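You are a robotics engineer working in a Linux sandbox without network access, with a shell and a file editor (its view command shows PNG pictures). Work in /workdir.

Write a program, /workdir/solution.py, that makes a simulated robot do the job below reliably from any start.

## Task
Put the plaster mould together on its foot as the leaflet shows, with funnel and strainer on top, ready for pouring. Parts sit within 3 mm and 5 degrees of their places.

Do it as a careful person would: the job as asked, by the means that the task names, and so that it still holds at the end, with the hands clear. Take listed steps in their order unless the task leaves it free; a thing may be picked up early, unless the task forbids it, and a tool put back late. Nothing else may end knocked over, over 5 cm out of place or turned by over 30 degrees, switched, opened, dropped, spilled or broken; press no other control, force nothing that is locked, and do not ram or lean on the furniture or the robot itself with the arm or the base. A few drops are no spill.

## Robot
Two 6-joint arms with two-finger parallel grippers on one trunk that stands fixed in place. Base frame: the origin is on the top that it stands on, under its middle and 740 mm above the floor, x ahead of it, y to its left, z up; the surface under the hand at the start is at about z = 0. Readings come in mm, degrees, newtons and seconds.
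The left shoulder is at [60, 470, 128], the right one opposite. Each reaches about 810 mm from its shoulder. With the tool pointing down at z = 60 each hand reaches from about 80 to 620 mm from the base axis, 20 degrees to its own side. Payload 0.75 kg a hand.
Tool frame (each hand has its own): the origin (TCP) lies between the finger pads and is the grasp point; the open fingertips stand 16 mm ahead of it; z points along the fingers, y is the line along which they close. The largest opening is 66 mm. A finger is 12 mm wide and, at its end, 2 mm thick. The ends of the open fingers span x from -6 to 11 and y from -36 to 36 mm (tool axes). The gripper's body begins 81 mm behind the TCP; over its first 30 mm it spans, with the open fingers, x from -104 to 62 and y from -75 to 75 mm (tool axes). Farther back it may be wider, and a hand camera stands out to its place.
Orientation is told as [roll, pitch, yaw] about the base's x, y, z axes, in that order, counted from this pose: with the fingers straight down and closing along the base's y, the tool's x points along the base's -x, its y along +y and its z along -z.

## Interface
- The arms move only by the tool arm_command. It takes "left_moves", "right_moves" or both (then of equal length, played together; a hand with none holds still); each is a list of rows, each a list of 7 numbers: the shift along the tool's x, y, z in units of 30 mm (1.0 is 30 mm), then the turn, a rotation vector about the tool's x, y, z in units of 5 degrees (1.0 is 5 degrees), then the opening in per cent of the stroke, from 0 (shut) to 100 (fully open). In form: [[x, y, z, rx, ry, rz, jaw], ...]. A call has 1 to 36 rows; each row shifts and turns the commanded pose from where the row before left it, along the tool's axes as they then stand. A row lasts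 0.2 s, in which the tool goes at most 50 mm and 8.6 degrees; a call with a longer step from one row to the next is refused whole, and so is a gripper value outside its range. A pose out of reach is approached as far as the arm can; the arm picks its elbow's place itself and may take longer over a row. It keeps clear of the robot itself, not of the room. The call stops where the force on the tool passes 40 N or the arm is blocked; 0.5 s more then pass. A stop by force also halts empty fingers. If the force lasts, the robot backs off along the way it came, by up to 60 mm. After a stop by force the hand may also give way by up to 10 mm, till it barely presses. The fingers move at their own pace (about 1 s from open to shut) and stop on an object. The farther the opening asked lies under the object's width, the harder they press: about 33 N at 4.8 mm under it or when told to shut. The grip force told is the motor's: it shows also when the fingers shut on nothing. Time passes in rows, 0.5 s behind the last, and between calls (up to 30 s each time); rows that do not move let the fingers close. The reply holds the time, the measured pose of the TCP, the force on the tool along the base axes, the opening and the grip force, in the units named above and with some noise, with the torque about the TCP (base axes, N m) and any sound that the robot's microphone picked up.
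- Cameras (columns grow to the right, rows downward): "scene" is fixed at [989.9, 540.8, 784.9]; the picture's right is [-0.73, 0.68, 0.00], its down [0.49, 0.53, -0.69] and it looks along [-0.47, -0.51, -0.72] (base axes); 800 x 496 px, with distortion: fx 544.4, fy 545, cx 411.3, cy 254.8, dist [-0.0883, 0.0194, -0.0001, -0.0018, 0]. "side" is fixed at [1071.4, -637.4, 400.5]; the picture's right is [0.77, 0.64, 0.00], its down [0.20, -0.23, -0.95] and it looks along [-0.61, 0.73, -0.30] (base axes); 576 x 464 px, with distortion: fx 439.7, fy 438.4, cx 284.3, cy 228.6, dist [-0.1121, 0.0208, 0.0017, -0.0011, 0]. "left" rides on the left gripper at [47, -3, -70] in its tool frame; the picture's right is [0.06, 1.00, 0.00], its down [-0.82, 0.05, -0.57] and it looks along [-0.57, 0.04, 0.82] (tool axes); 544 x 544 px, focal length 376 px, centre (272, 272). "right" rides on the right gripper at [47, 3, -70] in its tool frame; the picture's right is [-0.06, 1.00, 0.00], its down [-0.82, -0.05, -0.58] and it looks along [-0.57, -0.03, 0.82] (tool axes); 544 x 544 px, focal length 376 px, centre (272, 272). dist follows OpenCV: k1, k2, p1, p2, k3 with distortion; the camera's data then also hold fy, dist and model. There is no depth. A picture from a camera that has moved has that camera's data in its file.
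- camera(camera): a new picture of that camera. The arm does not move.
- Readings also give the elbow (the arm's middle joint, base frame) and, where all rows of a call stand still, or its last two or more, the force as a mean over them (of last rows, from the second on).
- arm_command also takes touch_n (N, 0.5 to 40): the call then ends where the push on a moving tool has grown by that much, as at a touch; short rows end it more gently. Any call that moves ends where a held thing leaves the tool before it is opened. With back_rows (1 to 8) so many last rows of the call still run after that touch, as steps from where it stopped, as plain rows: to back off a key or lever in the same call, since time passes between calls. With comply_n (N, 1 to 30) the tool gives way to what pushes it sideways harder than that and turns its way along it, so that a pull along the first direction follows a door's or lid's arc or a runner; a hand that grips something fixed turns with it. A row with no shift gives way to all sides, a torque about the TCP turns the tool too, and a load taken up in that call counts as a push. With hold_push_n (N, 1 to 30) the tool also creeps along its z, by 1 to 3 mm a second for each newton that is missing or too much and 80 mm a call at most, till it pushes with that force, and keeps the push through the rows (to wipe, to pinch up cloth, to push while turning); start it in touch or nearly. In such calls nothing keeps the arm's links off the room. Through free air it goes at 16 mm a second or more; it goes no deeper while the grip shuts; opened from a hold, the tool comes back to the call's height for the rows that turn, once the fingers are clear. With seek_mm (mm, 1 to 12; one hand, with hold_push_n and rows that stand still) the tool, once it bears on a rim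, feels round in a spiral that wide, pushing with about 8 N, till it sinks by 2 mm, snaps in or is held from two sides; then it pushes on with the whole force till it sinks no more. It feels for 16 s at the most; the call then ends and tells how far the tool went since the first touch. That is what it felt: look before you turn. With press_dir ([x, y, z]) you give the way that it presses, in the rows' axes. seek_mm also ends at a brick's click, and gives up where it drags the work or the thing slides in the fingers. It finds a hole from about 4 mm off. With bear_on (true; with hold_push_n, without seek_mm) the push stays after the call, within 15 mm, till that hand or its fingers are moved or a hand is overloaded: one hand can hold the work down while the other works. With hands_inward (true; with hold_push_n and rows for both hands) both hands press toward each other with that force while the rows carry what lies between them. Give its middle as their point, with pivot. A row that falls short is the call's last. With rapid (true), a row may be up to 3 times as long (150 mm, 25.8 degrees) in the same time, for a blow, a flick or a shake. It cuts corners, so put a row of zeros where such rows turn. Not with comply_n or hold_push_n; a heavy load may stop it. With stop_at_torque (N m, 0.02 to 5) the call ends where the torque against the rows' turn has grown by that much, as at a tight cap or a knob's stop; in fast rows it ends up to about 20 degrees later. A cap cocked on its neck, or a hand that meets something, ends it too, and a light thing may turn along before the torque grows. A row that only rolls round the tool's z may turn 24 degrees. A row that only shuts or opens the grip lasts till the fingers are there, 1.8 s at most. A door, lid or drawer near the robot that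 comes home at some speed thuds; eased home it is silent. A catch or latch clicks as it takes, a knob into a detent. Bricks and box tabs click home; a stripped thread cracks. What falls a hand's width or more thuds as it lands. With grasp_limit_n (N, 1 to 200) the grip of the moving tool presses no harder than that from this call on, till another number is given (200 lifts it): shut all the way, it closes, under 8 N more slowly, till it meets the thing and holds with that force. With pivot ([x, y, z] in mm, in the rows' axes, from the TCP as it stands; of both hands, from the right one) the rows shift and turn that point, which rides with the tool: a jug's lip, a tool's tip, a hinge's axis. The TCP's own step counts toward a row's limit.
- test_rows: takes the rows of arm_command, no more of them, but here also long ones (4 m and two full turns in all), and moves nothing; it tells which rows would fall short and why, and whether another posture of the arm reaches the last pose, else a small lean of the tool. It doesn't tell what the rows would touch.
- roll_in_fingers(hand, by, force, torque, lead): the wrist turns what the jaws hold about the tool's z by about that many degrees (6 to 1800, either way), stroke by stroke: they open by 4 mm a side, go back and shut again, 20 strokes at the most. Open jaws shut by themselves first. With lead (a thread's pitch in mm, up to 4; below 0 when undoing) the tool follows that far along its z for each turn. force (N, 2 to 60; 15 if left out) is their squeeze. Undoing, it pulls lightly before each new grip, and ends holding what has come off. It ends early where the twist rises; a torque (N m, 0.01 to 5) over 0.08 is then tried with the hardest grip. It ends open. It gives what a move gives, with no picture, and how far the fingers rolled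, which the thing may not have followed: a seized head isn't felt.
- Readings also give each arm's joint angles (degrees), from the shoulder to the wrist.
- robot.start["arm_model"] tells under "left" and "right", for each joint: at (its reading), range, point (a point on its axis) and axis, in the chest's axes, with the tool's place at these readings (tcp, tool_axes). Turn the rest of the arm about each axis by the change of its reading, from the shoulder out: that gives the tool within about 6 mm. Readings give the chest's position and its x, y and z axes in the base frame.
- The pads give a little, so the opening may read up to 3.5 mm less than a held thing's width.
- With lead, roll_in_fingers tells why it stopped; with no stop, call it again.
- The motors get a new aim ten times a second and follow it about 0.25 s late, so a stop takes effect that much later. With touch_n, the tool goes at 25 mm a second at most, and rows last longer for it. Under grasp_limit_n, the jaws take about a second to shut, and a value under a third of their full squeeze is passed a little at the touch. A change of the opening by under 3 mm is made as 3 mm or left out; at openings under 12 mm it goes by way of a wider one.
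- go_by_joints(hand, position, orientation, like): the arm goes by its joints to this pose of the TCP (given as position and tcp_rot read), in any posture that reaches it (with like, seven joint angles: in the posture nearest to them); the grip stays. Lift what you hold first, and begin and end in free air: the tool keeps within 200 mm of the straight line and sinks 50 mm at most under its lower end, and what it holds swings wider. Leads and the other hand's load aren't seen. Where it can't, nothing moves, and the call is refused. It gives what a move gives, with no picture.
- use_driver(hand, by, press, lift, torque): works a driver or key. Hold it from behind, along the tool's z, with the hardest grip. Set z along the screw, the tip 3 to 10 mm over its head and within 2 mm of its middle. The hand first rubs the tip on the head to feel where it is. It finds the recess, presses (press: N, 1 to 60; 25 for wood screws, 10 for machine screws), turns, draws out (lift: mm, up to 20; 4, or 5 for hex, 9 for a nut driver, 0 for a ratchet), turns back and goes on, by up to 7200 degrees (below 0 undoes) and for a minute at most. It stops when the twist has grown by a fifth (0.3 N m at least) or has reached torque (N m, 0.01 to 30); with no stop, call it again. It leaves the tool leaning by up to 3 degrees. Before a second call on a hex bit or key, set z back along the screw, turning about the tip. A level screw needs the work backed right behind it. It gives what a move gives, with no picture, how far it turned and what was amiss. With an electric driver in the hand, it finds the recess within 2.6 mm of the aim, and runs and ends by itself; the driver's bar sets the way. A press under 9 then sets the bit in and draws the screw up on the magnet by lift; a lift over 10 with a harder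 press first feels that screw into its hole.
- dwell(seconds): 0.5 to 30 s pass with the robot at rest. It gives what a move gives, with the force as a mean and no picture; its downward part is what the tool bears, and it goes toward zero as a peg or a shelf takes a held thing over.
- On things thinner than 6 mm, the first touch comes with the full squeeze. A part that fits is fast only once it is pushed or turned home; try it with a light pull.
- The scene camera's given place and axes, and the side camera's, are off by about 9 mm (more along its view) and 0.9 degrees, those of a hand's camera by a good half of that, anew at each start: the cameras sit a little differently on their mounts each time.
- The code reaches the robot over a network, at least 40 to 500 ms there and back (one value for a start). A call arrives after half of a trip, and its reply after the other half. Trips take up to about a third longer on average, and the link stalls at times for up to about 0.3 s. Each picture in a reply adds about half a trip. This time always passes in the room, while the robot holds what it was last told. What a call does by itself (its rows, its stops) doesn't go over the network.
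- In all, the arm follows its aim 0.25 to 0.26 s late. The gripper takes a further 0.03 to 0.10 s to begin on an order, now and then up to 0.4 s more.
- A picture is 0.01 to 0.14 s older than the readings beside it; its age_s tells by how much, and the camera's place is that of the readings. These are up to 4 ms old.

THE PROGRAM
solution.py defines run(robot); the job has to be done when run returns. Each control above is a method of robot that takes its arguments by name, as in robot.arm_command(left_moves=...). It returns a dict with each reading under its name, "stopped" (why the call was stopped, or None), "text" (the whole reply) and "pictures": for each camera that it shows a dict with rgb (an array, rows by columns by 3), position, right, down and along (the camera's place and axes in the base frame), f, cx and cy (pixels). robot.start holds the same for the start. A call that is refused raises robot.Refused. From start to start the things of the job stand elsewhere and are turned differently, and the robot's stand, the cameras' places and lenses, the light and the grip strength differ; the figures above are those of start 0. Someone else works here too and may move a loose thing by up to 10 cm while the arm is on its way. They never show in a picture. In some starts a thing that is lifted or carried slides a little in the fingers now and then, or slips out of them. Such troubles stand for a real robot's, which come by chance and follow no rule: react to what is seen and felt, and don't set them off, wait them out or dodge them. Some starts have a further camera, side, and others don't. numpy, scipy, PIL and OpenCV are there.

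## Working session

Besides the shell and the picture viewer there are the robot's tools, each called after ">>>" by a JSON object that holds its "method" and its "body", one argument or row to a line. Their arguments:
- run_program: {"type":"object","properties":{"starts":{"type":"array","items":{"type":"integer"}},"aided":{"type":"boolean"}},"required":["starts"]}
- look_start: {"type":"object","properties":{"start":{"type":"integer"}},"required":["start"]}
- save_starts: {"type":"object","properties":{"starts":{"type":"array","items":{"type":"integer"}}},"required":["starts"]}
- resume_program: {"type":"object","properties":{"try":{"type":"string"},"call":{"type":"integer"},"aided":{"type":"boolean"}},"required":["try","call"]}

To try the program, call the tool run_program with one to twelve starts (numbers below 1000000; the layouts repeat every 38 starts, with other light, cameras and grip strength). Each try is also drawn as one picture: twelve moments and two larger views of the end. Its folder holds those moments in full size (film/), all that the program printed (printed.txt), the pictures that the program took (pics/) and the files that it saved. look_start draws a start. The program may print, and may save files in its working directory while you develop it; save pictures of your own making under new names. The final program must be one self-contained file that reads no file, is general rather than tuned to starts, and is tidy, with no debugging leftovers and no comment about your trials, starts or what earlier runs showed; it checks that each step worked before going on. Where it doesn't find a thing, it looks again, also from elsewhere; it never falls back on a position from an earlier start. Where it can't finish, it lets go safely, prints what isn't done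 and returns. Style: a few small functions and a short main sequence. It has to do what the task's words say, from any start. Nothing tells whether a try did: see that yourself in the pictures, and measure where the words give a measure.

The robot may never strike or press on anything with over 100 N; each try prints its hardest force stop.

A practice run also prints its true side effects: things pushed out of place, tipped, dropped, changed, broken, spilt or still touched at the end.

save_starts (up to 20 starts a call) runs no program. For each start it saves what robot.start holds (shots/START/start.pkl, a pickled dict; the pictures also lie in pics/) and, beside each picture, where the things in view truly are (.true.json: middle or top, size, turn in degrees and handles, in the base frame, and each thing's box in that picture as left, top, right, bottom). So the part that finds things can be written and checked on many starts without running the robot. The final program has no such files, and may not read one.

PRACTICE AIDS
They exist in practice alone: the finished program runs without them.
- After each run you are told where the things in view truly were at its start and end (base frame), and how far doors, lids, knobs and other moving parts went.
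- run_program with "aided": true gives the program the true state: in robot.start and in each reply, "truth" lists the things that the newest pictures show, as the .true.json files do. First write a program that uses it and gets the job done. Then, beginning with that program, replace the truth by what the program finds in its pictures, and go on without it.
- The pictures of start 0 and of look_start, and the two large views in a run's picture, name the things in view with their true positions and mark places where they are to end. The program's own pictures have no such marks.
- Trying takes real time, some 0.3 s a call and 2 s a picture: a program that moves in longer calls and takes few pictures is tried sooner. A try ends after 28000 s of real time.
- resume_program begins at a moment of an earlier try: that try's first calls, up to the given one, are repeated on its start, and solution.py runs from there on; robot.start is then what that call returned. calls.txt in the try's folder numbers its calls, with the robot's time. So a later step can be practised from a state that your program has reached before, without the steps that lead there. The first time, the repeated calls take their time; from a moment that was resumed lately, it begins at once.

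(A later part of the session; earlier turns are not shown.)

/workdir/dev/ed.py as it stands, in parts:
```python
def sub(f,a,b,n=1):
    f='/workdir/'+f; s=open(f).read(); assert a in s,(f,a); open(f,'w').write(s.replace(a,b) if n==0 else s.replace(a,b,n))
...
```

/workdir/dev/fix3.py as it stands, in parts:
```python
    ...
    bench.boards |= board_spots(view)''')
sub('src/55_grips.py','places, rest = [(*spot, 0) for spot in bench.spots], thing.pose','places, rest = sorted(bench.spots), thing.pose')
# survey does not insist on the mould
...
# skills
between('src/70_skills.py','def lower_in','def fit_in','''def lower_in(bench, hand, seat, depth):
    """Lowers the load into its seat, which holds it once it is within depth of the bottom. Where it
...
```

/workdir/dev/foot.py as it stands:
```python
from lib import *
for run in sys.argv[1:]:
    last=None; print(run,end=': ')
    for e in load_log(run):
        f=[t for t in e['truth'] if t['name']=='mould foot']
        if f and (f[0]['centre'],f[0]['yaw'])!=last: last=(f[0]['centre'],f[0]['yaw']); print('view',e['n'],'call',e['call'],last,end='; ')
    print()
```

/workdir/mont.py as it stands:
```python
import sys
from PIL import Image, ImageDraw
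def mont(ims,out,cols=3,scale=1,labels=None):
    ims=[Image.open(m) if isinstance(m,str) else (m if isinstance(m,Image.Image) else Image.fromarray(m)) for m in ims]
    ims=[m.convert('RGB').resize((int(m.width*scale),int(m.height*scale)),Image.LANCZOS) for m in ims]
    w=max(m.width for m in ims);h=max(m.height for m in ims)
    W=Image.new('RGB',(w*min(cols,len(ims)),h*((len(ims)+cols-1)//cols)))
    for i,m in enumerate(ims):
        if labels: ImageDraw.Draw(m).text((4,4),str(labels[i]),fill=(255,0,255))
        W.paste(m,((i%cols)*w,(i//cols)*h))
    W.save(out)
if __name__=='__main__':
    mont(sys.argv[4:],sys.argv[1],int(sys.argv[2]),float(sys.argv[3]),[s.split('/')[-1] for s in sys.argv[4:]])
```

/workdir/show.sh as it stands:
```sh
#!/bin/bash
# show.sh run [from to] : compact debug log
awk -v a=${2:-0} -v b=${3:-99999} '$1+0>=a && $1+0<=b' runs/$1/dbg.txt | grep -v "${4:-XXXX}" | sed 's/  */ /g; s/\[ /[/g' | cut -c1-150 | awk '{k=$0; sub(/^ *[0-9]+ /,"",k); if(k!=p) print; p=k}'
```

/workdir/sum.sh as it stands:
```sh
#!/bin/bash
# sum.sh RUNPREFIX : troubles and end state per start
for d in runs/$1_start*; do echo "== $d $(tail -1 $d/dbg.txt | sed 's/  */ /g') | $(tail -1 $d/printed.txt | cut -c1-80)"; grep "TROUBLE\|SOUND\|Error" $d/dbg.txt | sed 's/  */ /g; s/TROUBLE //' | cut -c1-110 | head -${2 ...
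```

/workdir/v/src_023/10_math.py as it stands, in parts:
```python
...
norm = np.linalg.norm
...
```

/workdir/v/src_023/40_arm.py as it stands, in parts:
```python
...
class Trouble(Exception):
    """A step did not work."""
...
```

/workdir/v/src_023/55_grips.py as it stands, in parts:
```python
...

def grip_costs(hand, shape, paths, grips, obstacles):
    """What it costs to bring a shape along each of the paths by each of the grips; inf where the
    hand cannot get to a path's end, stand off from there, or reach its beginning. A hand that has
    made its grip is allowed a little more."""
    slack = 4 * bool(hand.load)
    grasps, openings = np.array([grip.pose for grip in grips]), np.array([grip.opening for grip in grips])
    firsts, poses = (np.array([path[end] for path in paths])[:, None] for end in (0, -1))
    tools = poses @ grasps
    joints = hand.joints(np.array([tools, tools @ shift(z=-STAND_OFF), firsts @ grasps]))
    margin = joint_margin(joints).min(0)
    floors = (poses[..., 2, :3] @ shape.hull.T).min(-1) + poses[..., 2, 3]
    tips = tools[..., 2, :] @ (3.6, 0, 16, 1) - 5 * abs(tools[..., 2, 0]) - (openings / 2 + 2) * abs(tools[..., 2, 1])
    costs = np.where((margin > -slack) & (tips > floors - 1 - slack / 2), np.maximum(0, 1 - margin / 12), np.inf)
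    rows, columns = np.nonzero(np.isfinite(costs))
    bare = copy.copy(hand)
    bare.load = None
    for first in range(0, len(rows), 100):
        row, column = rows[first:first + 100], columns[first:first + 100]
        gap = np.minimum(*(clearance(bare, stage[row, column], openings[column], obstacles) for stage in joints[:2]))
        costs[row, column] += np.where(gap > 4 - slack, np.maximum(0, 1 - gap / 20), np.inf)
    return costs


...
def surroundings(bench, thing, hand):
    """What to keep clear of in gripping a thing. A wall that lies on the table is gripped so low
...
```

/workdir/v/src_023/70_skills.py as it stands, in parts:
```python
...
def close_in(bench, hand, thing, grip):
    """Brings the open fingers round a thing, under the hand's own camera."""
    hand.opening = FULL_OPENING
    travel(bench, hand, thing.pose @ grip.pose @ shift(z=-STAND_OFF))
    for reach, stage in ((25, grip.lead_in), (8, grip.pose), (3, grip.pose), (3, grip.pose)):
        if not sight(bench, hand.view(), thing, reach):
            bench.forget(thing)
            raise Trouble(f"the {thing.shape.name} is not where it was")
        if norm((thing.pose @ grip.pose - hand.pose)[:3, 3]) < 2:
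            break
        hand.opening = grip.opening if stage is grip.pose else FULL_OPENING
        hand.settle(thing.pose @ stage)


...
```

>>> {"method": "run_program", "body": {
  "starts": [25,26,27,28,29,30],
  "aided": true
}}

```text
start 25: the program ran to its end; ended at 730 s after 286 calls; force stops 1, the hardest at 46 N; side effects: none; picture: runs/024_start25/film.png
truly, at the start (base frame, mm): mould foot middle [470.0, -60.0, 15.0], turned 90.0 degrees; mould wall middle [591.0, -402.0, 55.0], turned 105.0 degrees; mould wall middle [497.0, -299.0, 55.0], turned -170.0 degrees; mould wall middle [394.0, -397.0, 55.0], turned 50.0 degrees; mould hoop middle [590.0, 195.0, 19.0], turned 100.0 degrees; pouring collar middle [510.0, 300.0, 25.0], turned 90.0 degrees; slip funnel middle [460.0, 175.0, 42.0], turned 180.0 degrees; slip strainer middle [395.0, 364.0, 17.0], turned 108.0 degrees; mould leaflet middle [169.0, -41.0, 133.0], turned 89.0 degrees; mould fittings board middle [495.0, 230.0, 5.0], turned 90.0 degrees; mould wall board middle [495.0, -350.0, 5.0], turned 90.0 degrees
truly, at the end (base frame, mm): mould foot middle [470.0, -60.0, 15.0], turned 90.0 degrees; mould wall middle [499.0, -59.0, 65.0], turned -61.0 degrees; mould wall middle [455.0, -35.0, 65.0], turned 59.0 degrees; mould wall middle [457.0, -84.0, 65.0], turned 178.0 degrees; mould hoop middle [471.0, -60.0, 95.0], turned 90.0 degrees; pouring collar middle [470.0, -59.0, 119.0], turned 33.0 degrees; slip funnel middle [471.0, -58.0, 146.0], turned 17.0 degrees; slip strainer middle [471.0, -34.0, 178.0], turned 90.0 degrees; mould wall board middle [495.0, -350.0, 5.0], turned 90.0 degrees; mould fittings board middle [495.0, 230.0, 5.0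], turned 90.0 degrees
Trouble: stopped in row 3 (left hand): the force on the tool passed its limit at 46 N (the readings are from after the stop)
The mould is ready for pouring.

start 26: the program ran to its end; ended at 906 s after 356 calls; force stops 0; side effects: none; picture: runs/024_start26/film.png
truly, at the start (base frame, mm): mould foot middle [470.0, 90.0, 15.0], turned 90.0 degrees; mould wall middle [569.0, -300.0, 55.0], turned -94.0 degrees; mould wall middle [497.0, -149.0, 55.0], turned -170.0 degrees; mould wall middle [394.0, -247.0, 55.0], turned 50.0 degrees; mould hoop middle [590.0, 345.0, 19.0], turned 100.0 degrees; pouring collar middle [510.0, 450.0, 25.0], turned 90.0 degrees; slip funnel middle [460.0, 325.0, 42.0], turned 180.0 degrees; slip strainer middle [301.0, 432.0, 13.0], turned -86.0 degrees; mould leaflet middle [160.0, 112.0, 133.0], turned 89.0 degrees; mould wall board middle [495.0, -200.0, 5.0], turned 90.0 degrees; mould fittings board middle [495.0, 380.0, 5.0], turned 90.0 degrees
truly, at the end (base frame, mm): mould foot middle [470.0, 90.0, 15.0], turned 90.0 degrees; mould wall middle [499.0, 91.0, 65.0], turned -61.0 degrees; mould wall middle [454.0, 114.0, 65.0], turned 59.0 degrees; mould wall middle [456.0, 64.0, 65.0], turned 178.0 degrees; mould hoop middle [471.0, 90.0, 95.0], turned 89.0 degrees; pouring collar middle [471.0, 90.0, 119.0], turned 105.0 degrees; slip funnel middle [471.0, 91.0, 146.0], turned 42.0 degrees; slip strainer middle [471.0, 117.0, 178.0], turned 88.0 degrees; mould fittings board middle [495.0, 380.0, 5.0], turned 90.0 degrees; mould wall board middle [495.0, -200.0, 5.0], turned 90.0 degrees; mould leaflet middle [160.0, 112.0, 133.0], turned 89.0 degrees
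The mould is ready for pouring.

start 27: the program ran to its end; ended at 564 s after 241 calls; force stops 0; side effects: none; picture: runs/024_start27/film.png
truly, at the start (base frame, mm): mould foot middle [470.0, -10.0, 15.0], turned 90.0 degrees; mould wall middle [563.0, -413.0, 55.0], turned -165.0 degrees; mould wall middle [497.0, -249.0, 55.0], turned -170.0 degrees; mould wall middle [394.0, -347.0, 55.0], turned 50.0 degrees; mould hoop middle [590.0, 245.0, 19.0], turned 100.0 degrees; pouring collar middle [510.0, 350.0, 25.0], turned 90.0 degrees; slip funnel middle [460.0, 225.0, 42.0], turned 180.0 degrees; slip strainer middle [342.0, 355.0, 21.0], turned 93.0 degrees; mould leaflet middle [160.0, 3.0, 133.0], turned 89.0 degrees; mould fittings board middle [495.0, 280.0, 5.0], turned 90.0 degrees; mould wall board middle [495.0, -300.0, 5.0], turned 90.0 degrees
truly, at the end (base frame, mm): mould foot middle [470.0, -10.0, 15.0], turned 90.0 degrees; mould wall middle [498.0, -9.0, 65.0], turned -61.0 degrees; mould wall middle [455.0, 14.0, 65.0], turned 59.0 degrees; mould wall middle [456.0, -35.0, 65.0], turned 179.0 degrees; mould hoop middle [471.0, -9.0, 95.0], turned 89.0 degrees; pouring collar middle [470.0, -10.0, 119.0], turned 178.0 degrees; slip funnel middle [470.0, -10.0, 146.0], turned -2.0 degrees; slip strainer middle [471.0, 16.0, 178.0], turned 89.0 degrees; mould wall board middle [495.0, -300.0, 5.0], turned 90.0 degrees; mould fittings board middle [495.0, 280.0, 5.0], turned 90.0 degrees
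The mould is ready for pouring.

start 28: the program ran to its end; ended at 525 s after 240 calls; force stops 0; side effects: none; picture: runs/024_start28/film.png
truly, at the start (base frame, mm): mould foot middle [472.0, -13.0, 15.0], turned 91.0 degrees; mould wall middle [522.0, -387.0, 55.0], turned 50.0 degrees; mould wall middle [497.0, -249.0, 55.0], turned -170.0 degrees; mould wall middle [394.0, -347.0, 55.0], turned 50.0 degrees; mould hoop middle [590.0, 245.0, 19.0], turned 100.0 degrees; pouring collar middle [510.0, 350.0, 25.0], turned 90.0 degrees; slip funnel middle [460.0, 225.0, 42.0], turned 180.0 degrees; slip strainer middle [325.0, 351.0, 19.0], turned 75.0 degrees; mould leaflet middle [172.0, -3.0, 133.0], turned 93.0 degrees; mould fittings board middle [495.0, 280.0, 5.0], turned 90.0 degrees; mould wall board middle [495.0, -300.0, 5.0], turned 90.0 degrees
truly, at the end (base frame, mm): mould foot middle [472.0, -13.0, 15.0], turned 91.0 degrees; mould wall middle [500.0, -11.0, 65.0], turned -59.0 degrees; mould wall middle [456.0, 11.0, 65.0], turned 61.0 degrees; mould wall middle [460.0, -40.0, 65.0], turned 180.0 degrees; mould hoop middle [473.0, -14.0, 95.0], turned 90.0 degrees; pouring collar middle [473.0, -13.0, 119.0], turned 90.0 degrees; slip funnel middle [473.0, -13.0, 146.0], turned 90.0 degrees; slip strainer middle [473.0, 13.0, 178.0], turned 90.0 degrees; mould wall board middle [495.0, -300.0, 5.0], turned 90.0 degrees; mould fittings board middle [495.0, 280.0, 5.0], turned 90.0 degrees
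The mould is ready for pouring.

start 29: the program ran to its end; ended at 531 s after 239 calls; force stops 0; side effects: none; picture: runs/024_start29/film.png
truly, at the start (base frame, mm): mould foot middle [470.0, -10.0, 15.0], turned 90.0 degrees; mould wall middle [614.0, -414.0, 55.0], turned -170.0 degrees; mould wall middle [497.0, -249.0, 55.0], turned -170.0 degrees; mould wall middle [394.0, -347.0, 55.0], turned 50.0 degrees; mould hoop middle [590.0, 245.0, 19.0], turned 100.0 degrees; pouring collar middle [510.0, 350.0, 25.0], turned 90.0 degrees; slip funnel middle [460.0, 225.0, 42.0], turned 180.0 degrees; slip strainer middle [346.0, 417.0, 17.0], turned 107.0 degrees; mould leaflet middle [190.0, -10.0, 133.0], turned 90.0 degrees; mould wall board middle [495.0, -300.0, 5.0], turned 90.0 degrees; mould fittings board middle [495.0, 280.0, 5.0], turned 90.0 degrees
truly, at the end (base frame, mm): mould foot middle [470.0, -10.0, 15.0], turned 90.0 degrees; mould wall middle [499.0, -9.0, 65.0], turned -60.0 degrees; mould wall middle [455.0, 14.0, 65.0], turned 60.0 degrees; mould wall middle [458.0, -37.0, 65.0], turned 180.0 degrees; mould hoop middle [471.0, -10.0, 95.0], turned 90.0 degrees; pouring collar middle [471.0, -10.0, 119.0], turned 90.0 degrees; slip funnel middle [472.0, -10.0, 146.0], turned 1.0 degrees; slip strainer middle [471.0, 16.0, 178.0], turned 90.0 degrees; mould wall board middle [495.0, -300.0, 5.0], turned 90.0 degrees; mould fittings board middle [495.0, 280.0, 5.0], turned 90.0 degrees
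The mould is ready for pouring.

start 30: the program ran to its end; ended at 876 s after 316 calls; force stops 0; side effects: none; picture: runs/024_start30/film.png
truly, at the start (base frame, mm): mould foot middle [470.0, 40.0, 15.0], turned 90.0 degrees; mould wall middle [557.0, -359.0, 55.0], turned 19.0 degrees; mould wall middle [497.0, -199.0, 55.0], turned -170.0 degrees; mould wall middle [394.0, -297.0, 55.0], turned 50.0 degrees; mould hoop middle [590.0, 295.0, 19.0], turned 100.0 degrees; pouring collar middle [510.0, 400.0, 25.0], turned 90.0 degrees; slip funnel middle [460.0, 275.0, 42.0], turned 180.0 degrees; slip strainer middle [368.0, 436.0, 21.0], turned -70.0 degrees; mould leaflet middle [188.0, 45.0, 133.0], turned 90.0 degrees; mould fittings board middle [495.0, 330.0, 5.0], turned 90.0 degrees; mould wall board middle [495.0, -250.0, 5.0], turned 90.0 degrees
truly, at the end (base frame, mm): mould foot middle [470.0, 40.0, 15.0], turned 90.0 degrees; mould wall middle [498.0, 41.0, 65.0], turned -59.0 degrees; mould wall middle [454.0, 65.0, 65.0], turned 60.0 degrees; mould wall middle [457.0, 14.0, 65.0], turned -180.0 degrees; mould hoop middle [470.0, 40.0, 95.0], turned 90.0 degrees; pouring collar middle [470.0, 40.0, 119.0], turned 90.0 degrees; slip funnel middle [469.0, 41.0, 146.0], turned 151.0 degrees; slip strainer middle [469.0, 66.0, 178.0], turned 89.0 degrees; mould fittings board middle [495.0, 330.0, 5.0], turned 90.0 degrees; mould wall board middle [495.0, -250.0, 5.0], turned 90.0 degrees
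Trouble: the wall is not where it was
Trouble: stopped in row 5 (left hand): the held thing left the tool
The mould is ready for pouring.
```

```bash
cd /workdir; ./sum.sh 024; grep -n -B14 -A16 "STOPPED" runs/024_start25/dbg.txt | sed 's/  */ /g; s/\[ /[/g' | cut -c1-150
```

```text
== runs/024_start25  730 END cpu 80 views 104 | The mould is ready for pouring.
 564 stopped in row 3 (left hand): the force on the tool passed its limit at 46 N (the readings are from after
== runs/024_start26  906 END cpu 104 views 123 | The mould is ready for pouring.
== runs/024_start27  564 END cpu 71 views 95 | The mould is ready for pouring.
== runs/024_start28  525 END cpu 71 views 94 | The mould is ready for pouring.
== runs/024_start29  531 END cpu 75 views 97 | The mould is ready for pouring.
== runs/024_start30  876 END cpu 105 views 110 | The mould is ready for pouring.
 224 the wall is not where it was call 69
 754 stopped in row 5 (left hand): the held thing left the tool call 271
145- 530 at [1.2 -4.5 157. ] yaw 14.8 tilt 0.1 w 3.8 trim [0. 0.4 -0.4 -0.1 0.3 0.3]
146- 537 sight 79 funnel 0.64 moved [-0.5 0.3 1.5 -0. -0.1 0. ] est-true [-0.5 -1.3 -0.8] yaw 0.0 truetilt 0
147- 537 at [-0.5 -0.3 144.3] yaw 15.0 tilt 0.0 w 3.8 trim [0.1 0.1 -0.3 -0.2 0.3 0.3]
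148- 542 sight 80 funnel 0.63 moved [-0.2 -2. -1.1 0.1 -0.1 0. ] est-true [-1. -2.6 -1.3] yaw 0.0 truetilt 0
149- 542 at [0.1 -0.5 112.8] yaw 15.4 tilt 0.4 w 3.8 trim [0.1 0.1 -0.3 -0.2 0.3 0.3]
150- 546 jaw right 18 -> 17.6
151- 548 built wall [-0.2 0.2 20. ] yaw 119.4 tilt 0.0 0.78 191 est-true [-0.5 -1.2 -0.1] yaw 0.4 truetilt 0 
152- 548 built wall [-0. -0. 20.] yaw -120.0 tilt 0.0 0.83 38 est-true [0.4 -1.2 -0.1] yaw 2.0 truetilt 0 
153- 548 built wall [0.4 -0.9 20. ] yaw 0.7 tilt 0.0 0.77 178 est-true [-0.5 0.2 -0. ] yaw 1.7 truetilt 0 
154- 548 built hoop [0.8 0.2 86.1] yaw 89.6 tilt 0.1 0.58 323 est-true [-0.2 0.2 0. ] yaw -0.4 truetilt 0 
155- 548 built collar [0.3 -0.4 103.4] yaw -60.0 tilt 0.0 0.44 156 est-true [0.3 -1.4 -0.4] yaw 0.0 truetilt 0 
156- 548 built funnel [-0.5 -2. 113.2] yaw 15.0 tilt 0.1 0.71 418 est-true [-1.5 -4. -0.9] yaw 0.0 truetilt 0 
157- 548 PLAN strainer seat left cost 2.47 grip az 0 lean 45 goal [465.1 -55.4 167. ] yaw 90.0 tilt 0.0 call 213
158- 557 sight 83 strainer 0.76 moved [4.3 3.6 -6.8 -21. -0.3 0.2] est-true [0.9 2.1 0.9] yaw 0.0 truetilt 15
159: 562 STOPPED arm_command stopped in row 3 (left hand): the force on the tool passed its limit at 46 N (the readings are from after the stop); the 
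160- 564 TROUBLE stopped in row 3 (left hand): the force on the tool passed its limit at 46 N (the readings are from after the stop) call 218
161- 566 jaw left 66 -> 65.6
162- 568 jaw left 66 -> 65.6
163- 573 jaw right 18 -> 17.6
164- 576 jaw right 32 -> 31.7
165- 578 PLAN strainer table left cost 5.18 grip az -0 lean 9 goal [460. 444.5 0. ] yaw -90.0 tilt 0.0 call 224
166- 589 sight 84 strainer 0.79 moved [0.1 -1.4 0.4 -1.1 -0.3 -0.8] est-true [1.1 0.7 1.3] yaw -0.7 truetilt 15
167- 594 sight 85 strainer 0.76 moved [-0.1 0.2 -0.4 -0.1 0. 0. ] est-true [0.9 0.8 0.8] yaw -0.7 truetilt 15
168- 596 sight 86 strainer 0.70 moved [-0.6 1.6 1.6 1.1 0.1 0.3] est-true [0.4 2.4 2.5] yaw -0.4 truetilt 15
169- 602 sight 87 strainer 0.69 moved [0.1 0.2 0.3 0.2 0.1 -0. ] est-true [0.5 2.6 2.8] yaw -0.5 truetilt 15
170- 605 jaw left 0 -> 12.2
171- 607 sight 88 strainer 0.77 moved [-0.8 0.6 -0.3 -0.1 -0. -0.5] est-true [-0.5 2. 2.2] yaw -0.6 truetilt 15
172- 607 PLAN strainer table left cost 5.03 grip az -0 lean 9 goal [521.2 407.8 0. ] yaw 150.0 tilt 0.0 call 239
173- 612 sight 89 strainer 0.75 moved [-1.2 1. 1.3 0.3 0.1 0.3] est-true [-2.1 0.8 4.9] yaw -0.7 truetilt 1
174- 622 jaw left 26 -> 25.9
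175- 624 PLAN strainer seat left cost 3.62 grip az -0 lean 45 goal [465.1 -55.4 167. ] yaw 90.0 tilt 0.0 call 247
```

```bash
cd /workdir; R=runs/024_start25; ls $R | grep "^d0[78]"; python mont.py v/m.png 3 0.6 $R/d080_sight.jpg $R/d081_measure.jpg $R/d082_measure.jpg
```

```text
d070_sight.jpg
d071_sight.jpg
d072_sight.jpg
d073_sight.jpg
d074_sight.jpg
d075_sight.jpg
d076_sight.jpg
d077_locate.jpg
d078_sight.jpg
d079_sight.jpg
d080_sight.jpg
d081_measure.jpg
d082_measure.jpg
d083_sight.jpg
d084_sight.jpg
d085_sight.jpg
d086_sight.jpg
d087_sight.jpg
d088_sight.jpg
d089_sight.jpg
```

View /workdir/v/m.png

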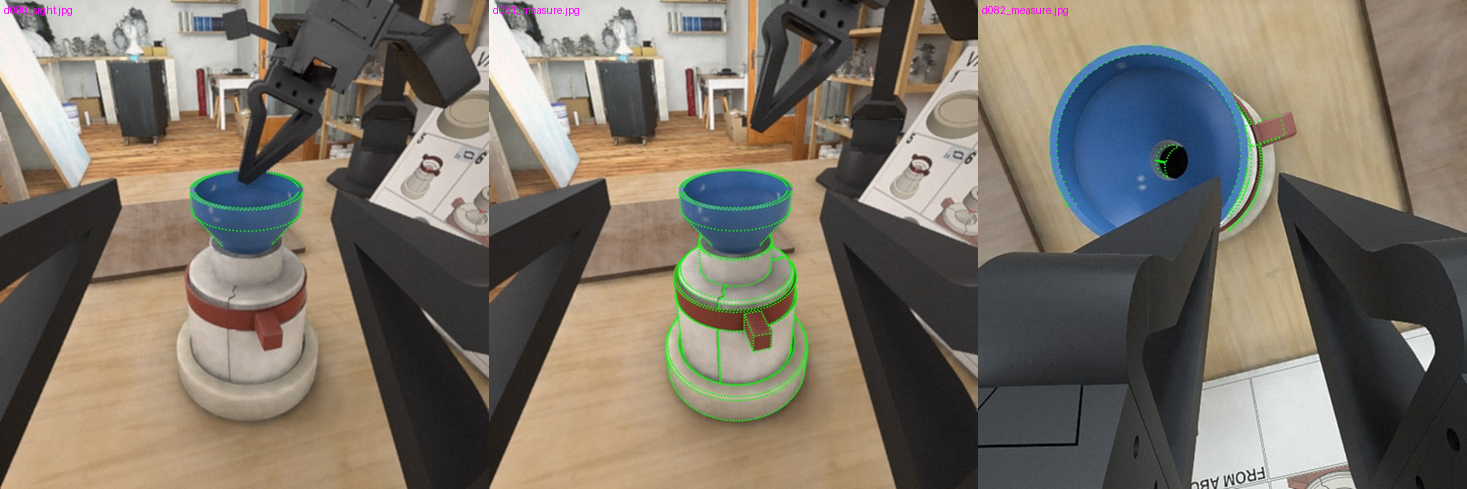

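```bash
cd /workdir; cat > /tmp/e1.py <<'E'
import sys; sys.path.insert(0,'dev')
from ed import *
sub('src/55_grips.py','def grip_costs(hand, shape, paths, grips, obstacles):','def grip_costs(hand, shape, paths, grips, obstacles, slack=0):')
sub('src/55_grips.py','''made its grip is allowed a little more."""
    slack = 4 * bool(hand.load)''','''made its grip is allowed more slack."""
    slack += 4 * bool(hand.load)''')
sub('src/70_skills.py','''        if norm((thing.pose @ grip.pose - hand.pose)[:3, 3]) < 2:''','''        if np.isinf(grip_costs(hand, thing.shape, [[thing.pose]], [grip], surroundings(bench, thing, hand), 6)):
            raise Trouble(f"the {thing.shape.name} does not lie as it seemed")
        if norm((thing.pose @ grip.pose - hand.pose)[:3, 3]) < 2:''')
E
python /tmp/e1.py; ./mk.sh; ./show.sh 024_start30 735 830 "survey\|built" | cut -c1-130 | head -40
```

```text
 743 sight 92 strainer 0.79 moved [4. 1.6 2.2 -0.4 0.5 -1.1] est-true [-2.6 0.5 -0.6] yaw -0.3 truetilt 0
 746 sight 93 strainer 0.79 moved [-0.2 -0.2 0.2 -0.8 0.4 -0. ] est-true [-2.8 0.3 -0.4] yaw -0.3 truetilt 0
 748 sight 94 strainer 0.79 moved [-0. 0.1 -0.2 0.9 0.1 -0.1] est-true [-2.8 0.4 -0.6] yaw -0.3 truetilt 0
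 752 jaw left 0 -> 11.9
 752 STOPPED arm_command stopped in row 5 (left hand): the held thing left the tool; the commanded pose is now the measured one
 754 TROUBLE stopped in row 5 (left hand): the held thing left the tool call 271
 756 jaw left 0 -> 0.0
 759 jaw left 14 -> 13.9
 763 jaw right 18 -> 18.0
 766 jaw right 32 -> 32.0
 782 foot [472.2 30.5 0. ] yaw 0.0 tilt 0.0 0.74 est-true [0. 0. -0.1] yaw 0.0 truetilt 0
 782 strainer [364.9 440.8 6.7] yaw -71.3 tilt 1.2 0.82 est-true [-1.9 -3.1 -3.6] yaw -0.3 truetilt 0
 782 PLAN strainer seat left cost 0.90 grip az -0 lean 27 goal [472.2 30.5 167. ] yaw 90.0 tilt 0.0 call 280
 791 sight 96 strainer 0.82 moved [-1.3 3.1 2.5 1. -0.6 0.1] est-true [-3.2 0. -1.2] yaw -0.3 truetilt 0
 795 sight 97 strainer 0.83 moved [-0. -0.1 0.2 0. -0. -0. ] est-true [-3.2 -0. -1. ] yaw -0.3 truetilt 0
 798 sight 98 strainer 0.77 moved [-0.4 0.7 -0.4 0.1 0.1 0.2] est-true [-3.6 0.6 -1.4] yaw -0.1 truetilt 0
 801 jaw left 0 -> 11.9
 803 sight 99 strainer 0.72 moved [1.9 -5.1 3.6 -0.1 -0.3 -0.6] est-true [-1.4 -4.3 0.7] yaw 0.3 truetilt 0
 803 PLAN strainer seat left cost 0.00 grip az -0 lean 27 goal [472.2 30.5 167. ] yaw 90.0 tilt 0.0 call 290
```

>>> {"method": "run_program", "body": {
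  "starts": [32,33,35,36,37,80],
  "aided": true
}}

```text
start 32: the program ran to its end; ended at 534 s after 235 calls; force stops 0; side effects: none; picture: runs/025_start32/film.png
truly, at the start (base frame, mm): mould foot middle [470.0, -10.0, 15.0], turned 90.0 degrees; mould wall middle [567.0, -404.0, 55.0], turned 109.0 degrees; mould wall middle [497.0, -249.0, 55.0], turned -170.0 degrees; mould wall middle [394.0, -347.0, 55.0], turned 50.0 degrees; mould hoop middle [590.0, 245.0, 19.0], turned 100.0 degrees; pouring collar middle [510.0, 350.0, 25.0], turned 90.0 degrees; slip funnel middle [460.0, 225.0, 42.0], turned 180.0 degrees; slip strainer middle [343.0, 344.0, 21.0], turned 77.0 degrees; mould leaflet middle [174.0, -8.0, 133.0], turned 91.0 degrees; mould fittings board middle [495.0, 280.0, 5.0], turned 90.0 degrees; mould wall board middle [495.0, -300.0, 5.0], turned 90.0 degrees
truly, at the end (base frame, mm): mould foot middle [470.0, -10.0, 15.0], turned 90.0 degrees; mould wall middle [499.0, -7.0, 65.0], turned -60.0 degrees; mould wall middle [454.0, 14.0, 65.0], turned 61.0 degrees; mould wall middle [457.0, -36.0, 65.0], turned -179.0 degrees; mould hoop middle [470.0, -10.0, 95.0], turned 91.0 degrees; pouring collar middle [470.0, -11.0, 119.0], turned 90.0 degrees; slip funnel middle [470.0, -10.0, 146.0], turned 18.0 degrees; slip strainer middle [470.0, 16.0, 178.0], turned 91.0 degrees; mould wall board middle [495.0, -300.0, 5.0], turned 90.0 degrees; mould fittings board middle [495.0, 280.0, 5.0], turned 90.0 degrees
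The mould is ready for pouring.

start 33: the program ran to its end; ended at 688 s after 265 calls; force stops 0; side effects: none; picture: runs/025_start33/film.png
truly, at the start (base frame, mm): mould foot middle [470.0, -10.0, 15.0], turned 90.0 degrees; mould wall middle [538.0, -394.0, 55.0], turned -155.0 degrees; mould wall middle [497.0, -249.0, 55.0], turned -170.0 degrees; mould wall middle [394.0, -347.0, 55.0], turned 50.0 degrees; mould hoop middle [597.0, 252.0, 19.0], turned 101.0 degrees; pouring collar middle [515.0, 356.0, 25.0], turned 91.0 degrees; slip funnel middle [467.0, 230.0, 42.0], turned -179.0 degrees; slip strainer middle [368.0, 399.0, 21.0], turned -117.0 degrees; mould leaflet middle [177.0, -9.0, 133.0], turned 91.0 degrees; mould wall board middle [495.0, -300.0, 5.0], turned 90.0 degrees
truly, at the end (base frame, mm): mould foot middle [471.0, -9.0, 15.0], turned 90.0 degrees; mould wall middle [500.0, -6.0, 65.0], turned -58.0 degrees; mould wall middle [455.0, 15.0, 65.0], turned 62.0 degrees; mould wall middle [458.0, -35.0, 65.0], turned -180.0 degrees; mould hoop middle [471.0, -9.0, 95.0], turned 91.0 degrees; pouring collar middle [471.0, -9.0, 119.0], turned 90.0 degrees; slip funnel middle [472.0, -8.0, 146.0], turned 2.0 degrees; slip strainer middle [471.0, 17.0, 178.0], turned 91.0 degrees; mould wall board middle [495.0, -300.0, 5.0], turned 90.0 degrees; mould fittings board middle [501.0, 285.0, 5.0], turned 91.0 degrees
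The mould is ready for pouring.

start 35: the program ran to its end; ended at 774 s after 324 calls; force stops 0; side effects: none; picture: runs/025_start35/film.png
truly, at the start (base frame, mm): mould foot middle [470.0, 90.0, 15.0], turned 90.0 degrees; mould wall middle [591.0, -252.0, 55.0], turned 105.0 degrees; mould wall middle [497.0, -292.0, 55.0], turned 3.0 degrees; mould wall middle [394.0, -247.0, 55.0], turned 50.0 degrees; mould hoop middle [590.0, 345.0, 19.0], turned 100.0 degrees; pouring collar middle [510.0, 450.0, 25.0], turned 90.0 degrees; slip funnel middle [460.0, 325.0, 42.0], turned 180.0 degrees; slip strainer middle [301.0, 454.0, 13.0], turned -134.0 degrees; mould leaflet middle [190.0, 90.0, 133.0], turned 90.0 degrees; mould fittings board middle [495.0, 380.0, 5.0], turned 90.0 degrees; mould wall board middle [495.0, -200.0, 5.0], turned 90.0 degrees
truly, at the end (base frame, mm): mould foot middle [470.0, 90.0, 15.0], turned 90.0 degrees; mould wall middle [457.0, 64.0, 65.0], turned 179.0 degrees; mould wall middle [499.0, 91.0, 65.0], turned -61.0 degrees; mould wall middle [456.0, 114.0, 65.0], turned 60.0 degrees; mould hoop middle [471.0, 91.0, 95.0], turned 88.0 degrees; pouring collar middle [470.0, 91.0, 119.0], turned 90.0 degrees; slip funnel middle [471.0, 90.0, 146.0], turned 13.0 degrees; slip strainer middle [470.0, 116.0, 178.0], turned 89.0 degrees; mould fittings board middle [495.0, 380.0, 5.0], turned 90.0 degrees; mould wall board middle [495.0, -200.0, 5.0], turned 90.0 degrees; mould leaflet middle [190.0, 90.0, 133.0], turned 90.0 degrees
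The mould is ready for pouring.

start 36: the program ran to its end; ended at 689 s after 303 calls; force stops 0; side effects: none; picture: runs/025_start36/film.png
truly, at the start (base frame, mm): mould foot middle [470.0, 40.0, 15.0], turned 90.0 degrees; mould wall middle [505.0, -348.0, 55.0], turned 155.0 degrees; mould wall middle [497.0, -199.0, 55.0], turned -170.0 degrees; mould wall middle [394.0, -297.0, 55.0], turned 50.0 degrees; mould hoop middle [632.0, 379.0, 19.0], turned 71.0 degrees; pouring collar middle [510.0, 400.0, 25.0], turned 90.0 degrees; slip funnel middle [460.0, 275.0, 42.0], turned 180.0 degrees; slip strainer middle [336.0, 461.0, 17.0], turned 149.0 degrees; mould leaflet middle [172.0, 58.0, 133.0], turned 87.0 degrees; mould wall board middle [495.0, -250.0, 5.0], turned 90.0 degrees
truly, at the end (base frame, mm): mould foot middle [470.0, 40.0, 15.0], turned 90.0 degrees; mould wall middle [499.0, 40.0, 65.0], turned -61.0 degrees; mould wall middle [455.0, 64.0, 65.0], turned 58.0 degrees; mould wall middle [458.0, 14.0, 65.0], turned 178.0 degrees; mould hoop middle [472.0, 39.0, 95.0], turned -91.0 degrees; pouring collar middle [471.0, 40.0, 119.0], turned 89.0 degrees; slip funnel middle [471.0, 41.0, 146.0], turned 149.0 degrees; slip strainer middle [471.0, 66.0, 178.0], turned 88.0 degrees; mould fittings board middle [495.0, 330.0, 5.0], turned 90.0 degrees; mould wall board middle [495.0, -250.0, 5.0], turned 90.0 degrees
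The mould is ready for pouring.

start 37: the program ran to its end; ended at 513 s after 223 calls; force stops 0; side effects: none; picture: runs/025_start37/film.png
truly, at the start (base frame, mm): mould foot middle [470.0, -60.0, 15.0], turned 90.0 degrees; mould wall middle [594.0, -441.0, 55.0], turned 128.0 degrees; mould wall middle [497.0, -299.0, 55.0], turned -170.0 degrees; mould wall middle [394.0, -397.0, 55.0], turned 50.0 degrees; mould hoop middle [590.0, 195.0, 19.0], turned 100.0 degrees; pouring collar middle [510.0, 300.0, 25.0], turned 90.0 degrees; slip funnel middle [460.0, 175.0, 42.0], turned 180.0 degrees; slip strainer middle [373.0, 313.0, 21.0], turned 69.0 degrees; mould leaflet middle [169.0, -54.0, 133.0], turned 90.0 degrees; mould wall board middle [495.0, -350.0, 5.0], turned 90.0 degrees; mould fittings board middle [495.0, 230.0, 5.0], turned 90.0 degrees
truly, at the end (base frame, mm): mould foot middle [470.0, -60.0, 15.0], turned 90.0 degrees; mould wall middle [499.0, -59.0, 65.0], turned -60.0 degrees; mould wall middle [455.0, -36.0, 65.0], turned 60.0 degrees; mould wall middle [458.0, -85.0, 65.0], turned -180.0 degrees; mould hoop middle [471.0, -61.0, 95.0], turned 90.0 degrees; pouring collar middle [470.0, -60.0, 119.0], turned 91.0 degrees; slip funnel middle [471.0, -60.0, 146.0], turned 20.0 degrees; slip strainer middle [470.0, -35.0, 178.0], turned 90.0 degrees; mould wall board middle [495.0, -350.0, 5.0], turned 90.0 degrees; mould fittings board middle [495.0, 230.0, 5.0], turned 90.0 degrees
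The mould is ready for pouring.

start 80: the program ran to its end; ended at 800 s after 362 calls; force stops 0; side effects: none; picture: runs/025_start80/film.png
truly, at the start (base frame, mm): mould foot middle [470.0, -10.0, 15.0], turned 90.0 degrees; mould wall middle [591.0, -352.0, 55.0], turned 105.0 degrees; mould wall middle [497.0, -249.0, 55.0], turned -170.0 degrees; mould wall middle [394.0, -347.0, 55.0], turned 50.0 degrees; mould hoop middle [613.0, 382.0, 19.0], turned 90.0 degrees; pouring collar middle [510.0, 350.0, 25.0], turned 90.0 degrees; slip funnel middle [460.0, 225.0, 42.0], turned 180.0 degrees; slip strainer middle [353.0, 412.0, 18.0], turned 64.0 degrees; mould leaflet middle [161.0, 12.0, 133.0], turned 91.0 degrees; mould fittings board middle [495.0, 280.0, 5.0], turned 90.0 degrees; mould wall board middle [495.0, -300.0, 5.0], turned 90.0 degrees
truly, at the end (base frame, mm): mould foot middle [468.0, -13.0, 15.0], turned 89.0 degrees; mould wall middle [497.0, -12.0, 65.0], turned -61.0 degrees; mould wall middle [454.0, 13.0, 65.0], turned 57.0 degrees; mould wall middle [456.0, -38.0, 65.0], turned 179.0 degrees; mould hoop middle [469.0, -12.0, 95.0], turned 89.0 degrees; pouring collar middle [469.0, -13.0, 119.0], turned 89.0 degrees; slip funnel middle [469.0, -12.0, 146.0], turned 10.0 degrees; slip strainer middle [470.0, 14.0, 178.0], turned 90.0 degrees; mould wall board middle [495.0, -300.0, 5.0], turned 90.0 degrees; mould fittings board middle [495.0, 280.0, 5.0], turned 90.0 degrees
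Trouble: the wall is not where it was
Trouble: the wall cannot be brought over its seat
Trouble: the strainer does not lie as it seemed
The mould is ready for pouring.
```

```bash
cd /workdir; cp -r src v/src_025; ./sum.sh 025; cd dev; python foot.py 025_start80; cd ..; T=$(grep "cannot be brought" runs/025_start80/dbg.txt | awk '{print $1}'); ./show.sh 025_start80 $((T-50)) $((T+40)) "survey" | cut -c1-120
```

```text
== runs/025_start32  534 END cpu 73 views 94 | The mould is ready for pouring.
== runs/025_start33  688 END cpu 73 views 101 | The mould is ready for pouring.
== runs/025_start35  774 END cpu 106 views 112 | The mould is ready for pouring.
== runs/025_start36  689 END cpu 87 views 109 | The mould is ready for pouring.
== runs/025_start37  513 END cpu 70 views 92 | The mould is ready for pouring.
== runs/025_start80  800 END cpu 95 views 126 | The mould is ready for pouring.
 72 the wall is not where it was call 17
 256 the wall cannot be brought over its seat call 125
 701 the strainer does not lie as it seemed call 324
025_start80: view 1 call 3 ([470.0, -10.0, 15.0], 90.0); view 34 call 95 ([470.0, -9.0, 15.0], 90.0); view 36 call 101 ([470.0, -10.0, 15.0], 90.0); view 37 call 105 ([469.0, -12.0, 15.0], 89.0); view 38 call 109 ([469.0, -11.0, 15.0], 89.0); view 43 call 129 ([468.0, -12.0, 15.0], 89.0); view 53 call 162 ([468.0, -13.0, 15.0], 89.0); 
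 213 locate 31 left [-0.7 -0.1 0.7 4. 0.8 0.1 4.5 -18. 0.8] [0.73, 0.8]
 213 sight 32 wall 0.79 moved [6.8 -1.5 0.8 -2.6 -6.2 1.5] est-true [1.7 -0.6 0.2] yaw 0.5 truetilt 8
 213 at [-39.1 -27.1 49.9] yaw -118.5 tilt 7.3 w 31.7 trim [0. -0.4 0.6 -0.3 0.1 -0. ]
 218 sight 33 wall 0.79 moved [-0.6 -1. 0.8 1.4 -1.8 -0.1] est-true [0.5 -0.5 -0.2] yaw 0.9 truetilt 2
 218 at [-9.6 -11.4 38.8] yaw -120.1 tilt 2.0 w 31.7 trim [-0. -0.7 0.8 -0.3 -0. -0.1]
 222 sight 34 wall 0.79 moved [2.3 2.7 0.9 -0. -0. 0.2] est-true [0.7 0.8 -0.3] yaw 1.3 truetilt 0
 222 at [-0.8 -2.1 37.8] yaw -119.7 tilt 0.2 w 31.7 trim [-0. -0.6 0.2 -0.3 0.3 -0.2]
 225 sight 35 wall 0.80 moved [-2.9 -3.6 -1.6 -0. 0.2 0.2] est-true [0.4 0.9 0.1] yaw 1.4 truetilt 1
 225 at [-2. -3.6 30.5] yaw -119.6 tilt 0.4 w 31.7 trim [-0. -0.6 0.2 -0.3 0.3 -0.2]
 229 sight 36 wall 0.71 moved [1.9 2.5 1. 0.2 -0.5 0.4] est-true [0.7 -0.2 -0.2] yaw 2.1 truetilt 0
 229 at [-0.8 -1.4 19.7] yaw -119.9 tilt 0.5 w 31.7 trim [0. -0.6 -0.3 -0.4 0.7 -0.5]
 234 sight 37 wall 0.43 moved [0. 0. 0. -0. 0. -0.] est-true [4. 4.7 20.5] yaw 1.7 truetilt 2
 234 sight 37 wall 0.77 moved [-3.3 -6.7 -19.8 -3.6 2.4 0.2] est-true [1.5 -0.8 0.1] yaw 1.9 truetilt 2
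 234 at [-4.8 -8.1 29.1] yaw -120.1 tilt 2.3 w 31.7 trim [0. 0.1 -0.4 -0.4 0.9 -0.6]
 238 sight 38 wall 0.49 moved [0.8 -3.5 4.9 -1.5 -3.6 2.7] est-true [-3. -7.5 -14.9] yaw 4.6 truetilt 7
 238 at [4.7 -4.5 51.8] yaw -117.4 tilt 4.3 w 31.5 trim [0.2 -1. 0.8 -0.3 -0.2 0.2]
 243 sight 39 wall 0.53 moved [0. -2.7 6.4 0. -0.9 0.8] est-true [-4.6 -10.3 -9.2] yaw 5.8 truetilt 5
 243 at [-2.4 -6.6 43.4] yaw -119.2 tilt 1.4 w 31.5 trim [0.2 -0.8 0.2 -0.2 0.2 -0.1]
 247 sight 40 wall 0.64 moved [1.2 2.1 5.2 2.2 -1.6 -1.4] est-true [-3.2 -7.5 -2.3] yaw 4.6 truetilt 2
 247 at [-4.5 -5.9 20.3] yaw -121.4 tilt 1.1 w 31.5 trim [0.1 -0.7 -0.3 -0.3 0.6 -0.2]
 252 sight 41 wall 0.79 moved [5.9 8.1 -1.1 0.3 -0. -2.5] est-true [0.7 -0.9 -1.2] yaw 1.6 truetilt 1
 252 at [-4.5 -5.8 42.2] yaw -122.4 tilt 0.7 w 31.5 trim [0.1 0.1 -0.4 -0.3 0.6 -0.4]
 256 sight 42 wall 0.80 moved [2.3 2.9 8.6 1.6 -1. -0.4] est-true [0.4 0.3 -0.6] yaw 1.5 truetilt 1
 256 at [-1.5 -1. 28.9] yaw -120.5 tilt 0.9 w 31.5 trim [0. -0.3 -0.4 -0.4 0.9 -0.4]
 256 TROUBLE the wall cannot be brought over its seat call 125
 258 jaw left 66 -> 66.0
 260 jaw right 0 -> 31.5
 262 sight 43 wall 0.91 moved [-5.8 -4.6 -4.2 -0.3 0.6 -0.2] est-true [-5.4 -4.4 0.9] yaw 1.4 truetilt 0
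 262 PLAN wall table right cost 3.01 grip az 4 lean 24 goal [388.6 -72.3 0. ] yaw -165.0 tilt 0.0 call 129
 266 sight 44 wall 0.80 moved [0.7 -0.1 -0.3 -0.1 -0.1 0. ] est-true [-2.9 -2.3 -0.6] yaw 1.4 truetilt 1
 276 jaw right 46 -> 45.3
 278 PLAN wall seat left cost 1.12 grip az -5 lean 24 goal [473.9 -21. 20. ] yaw -120.0 tilt 0.0 call 137
```

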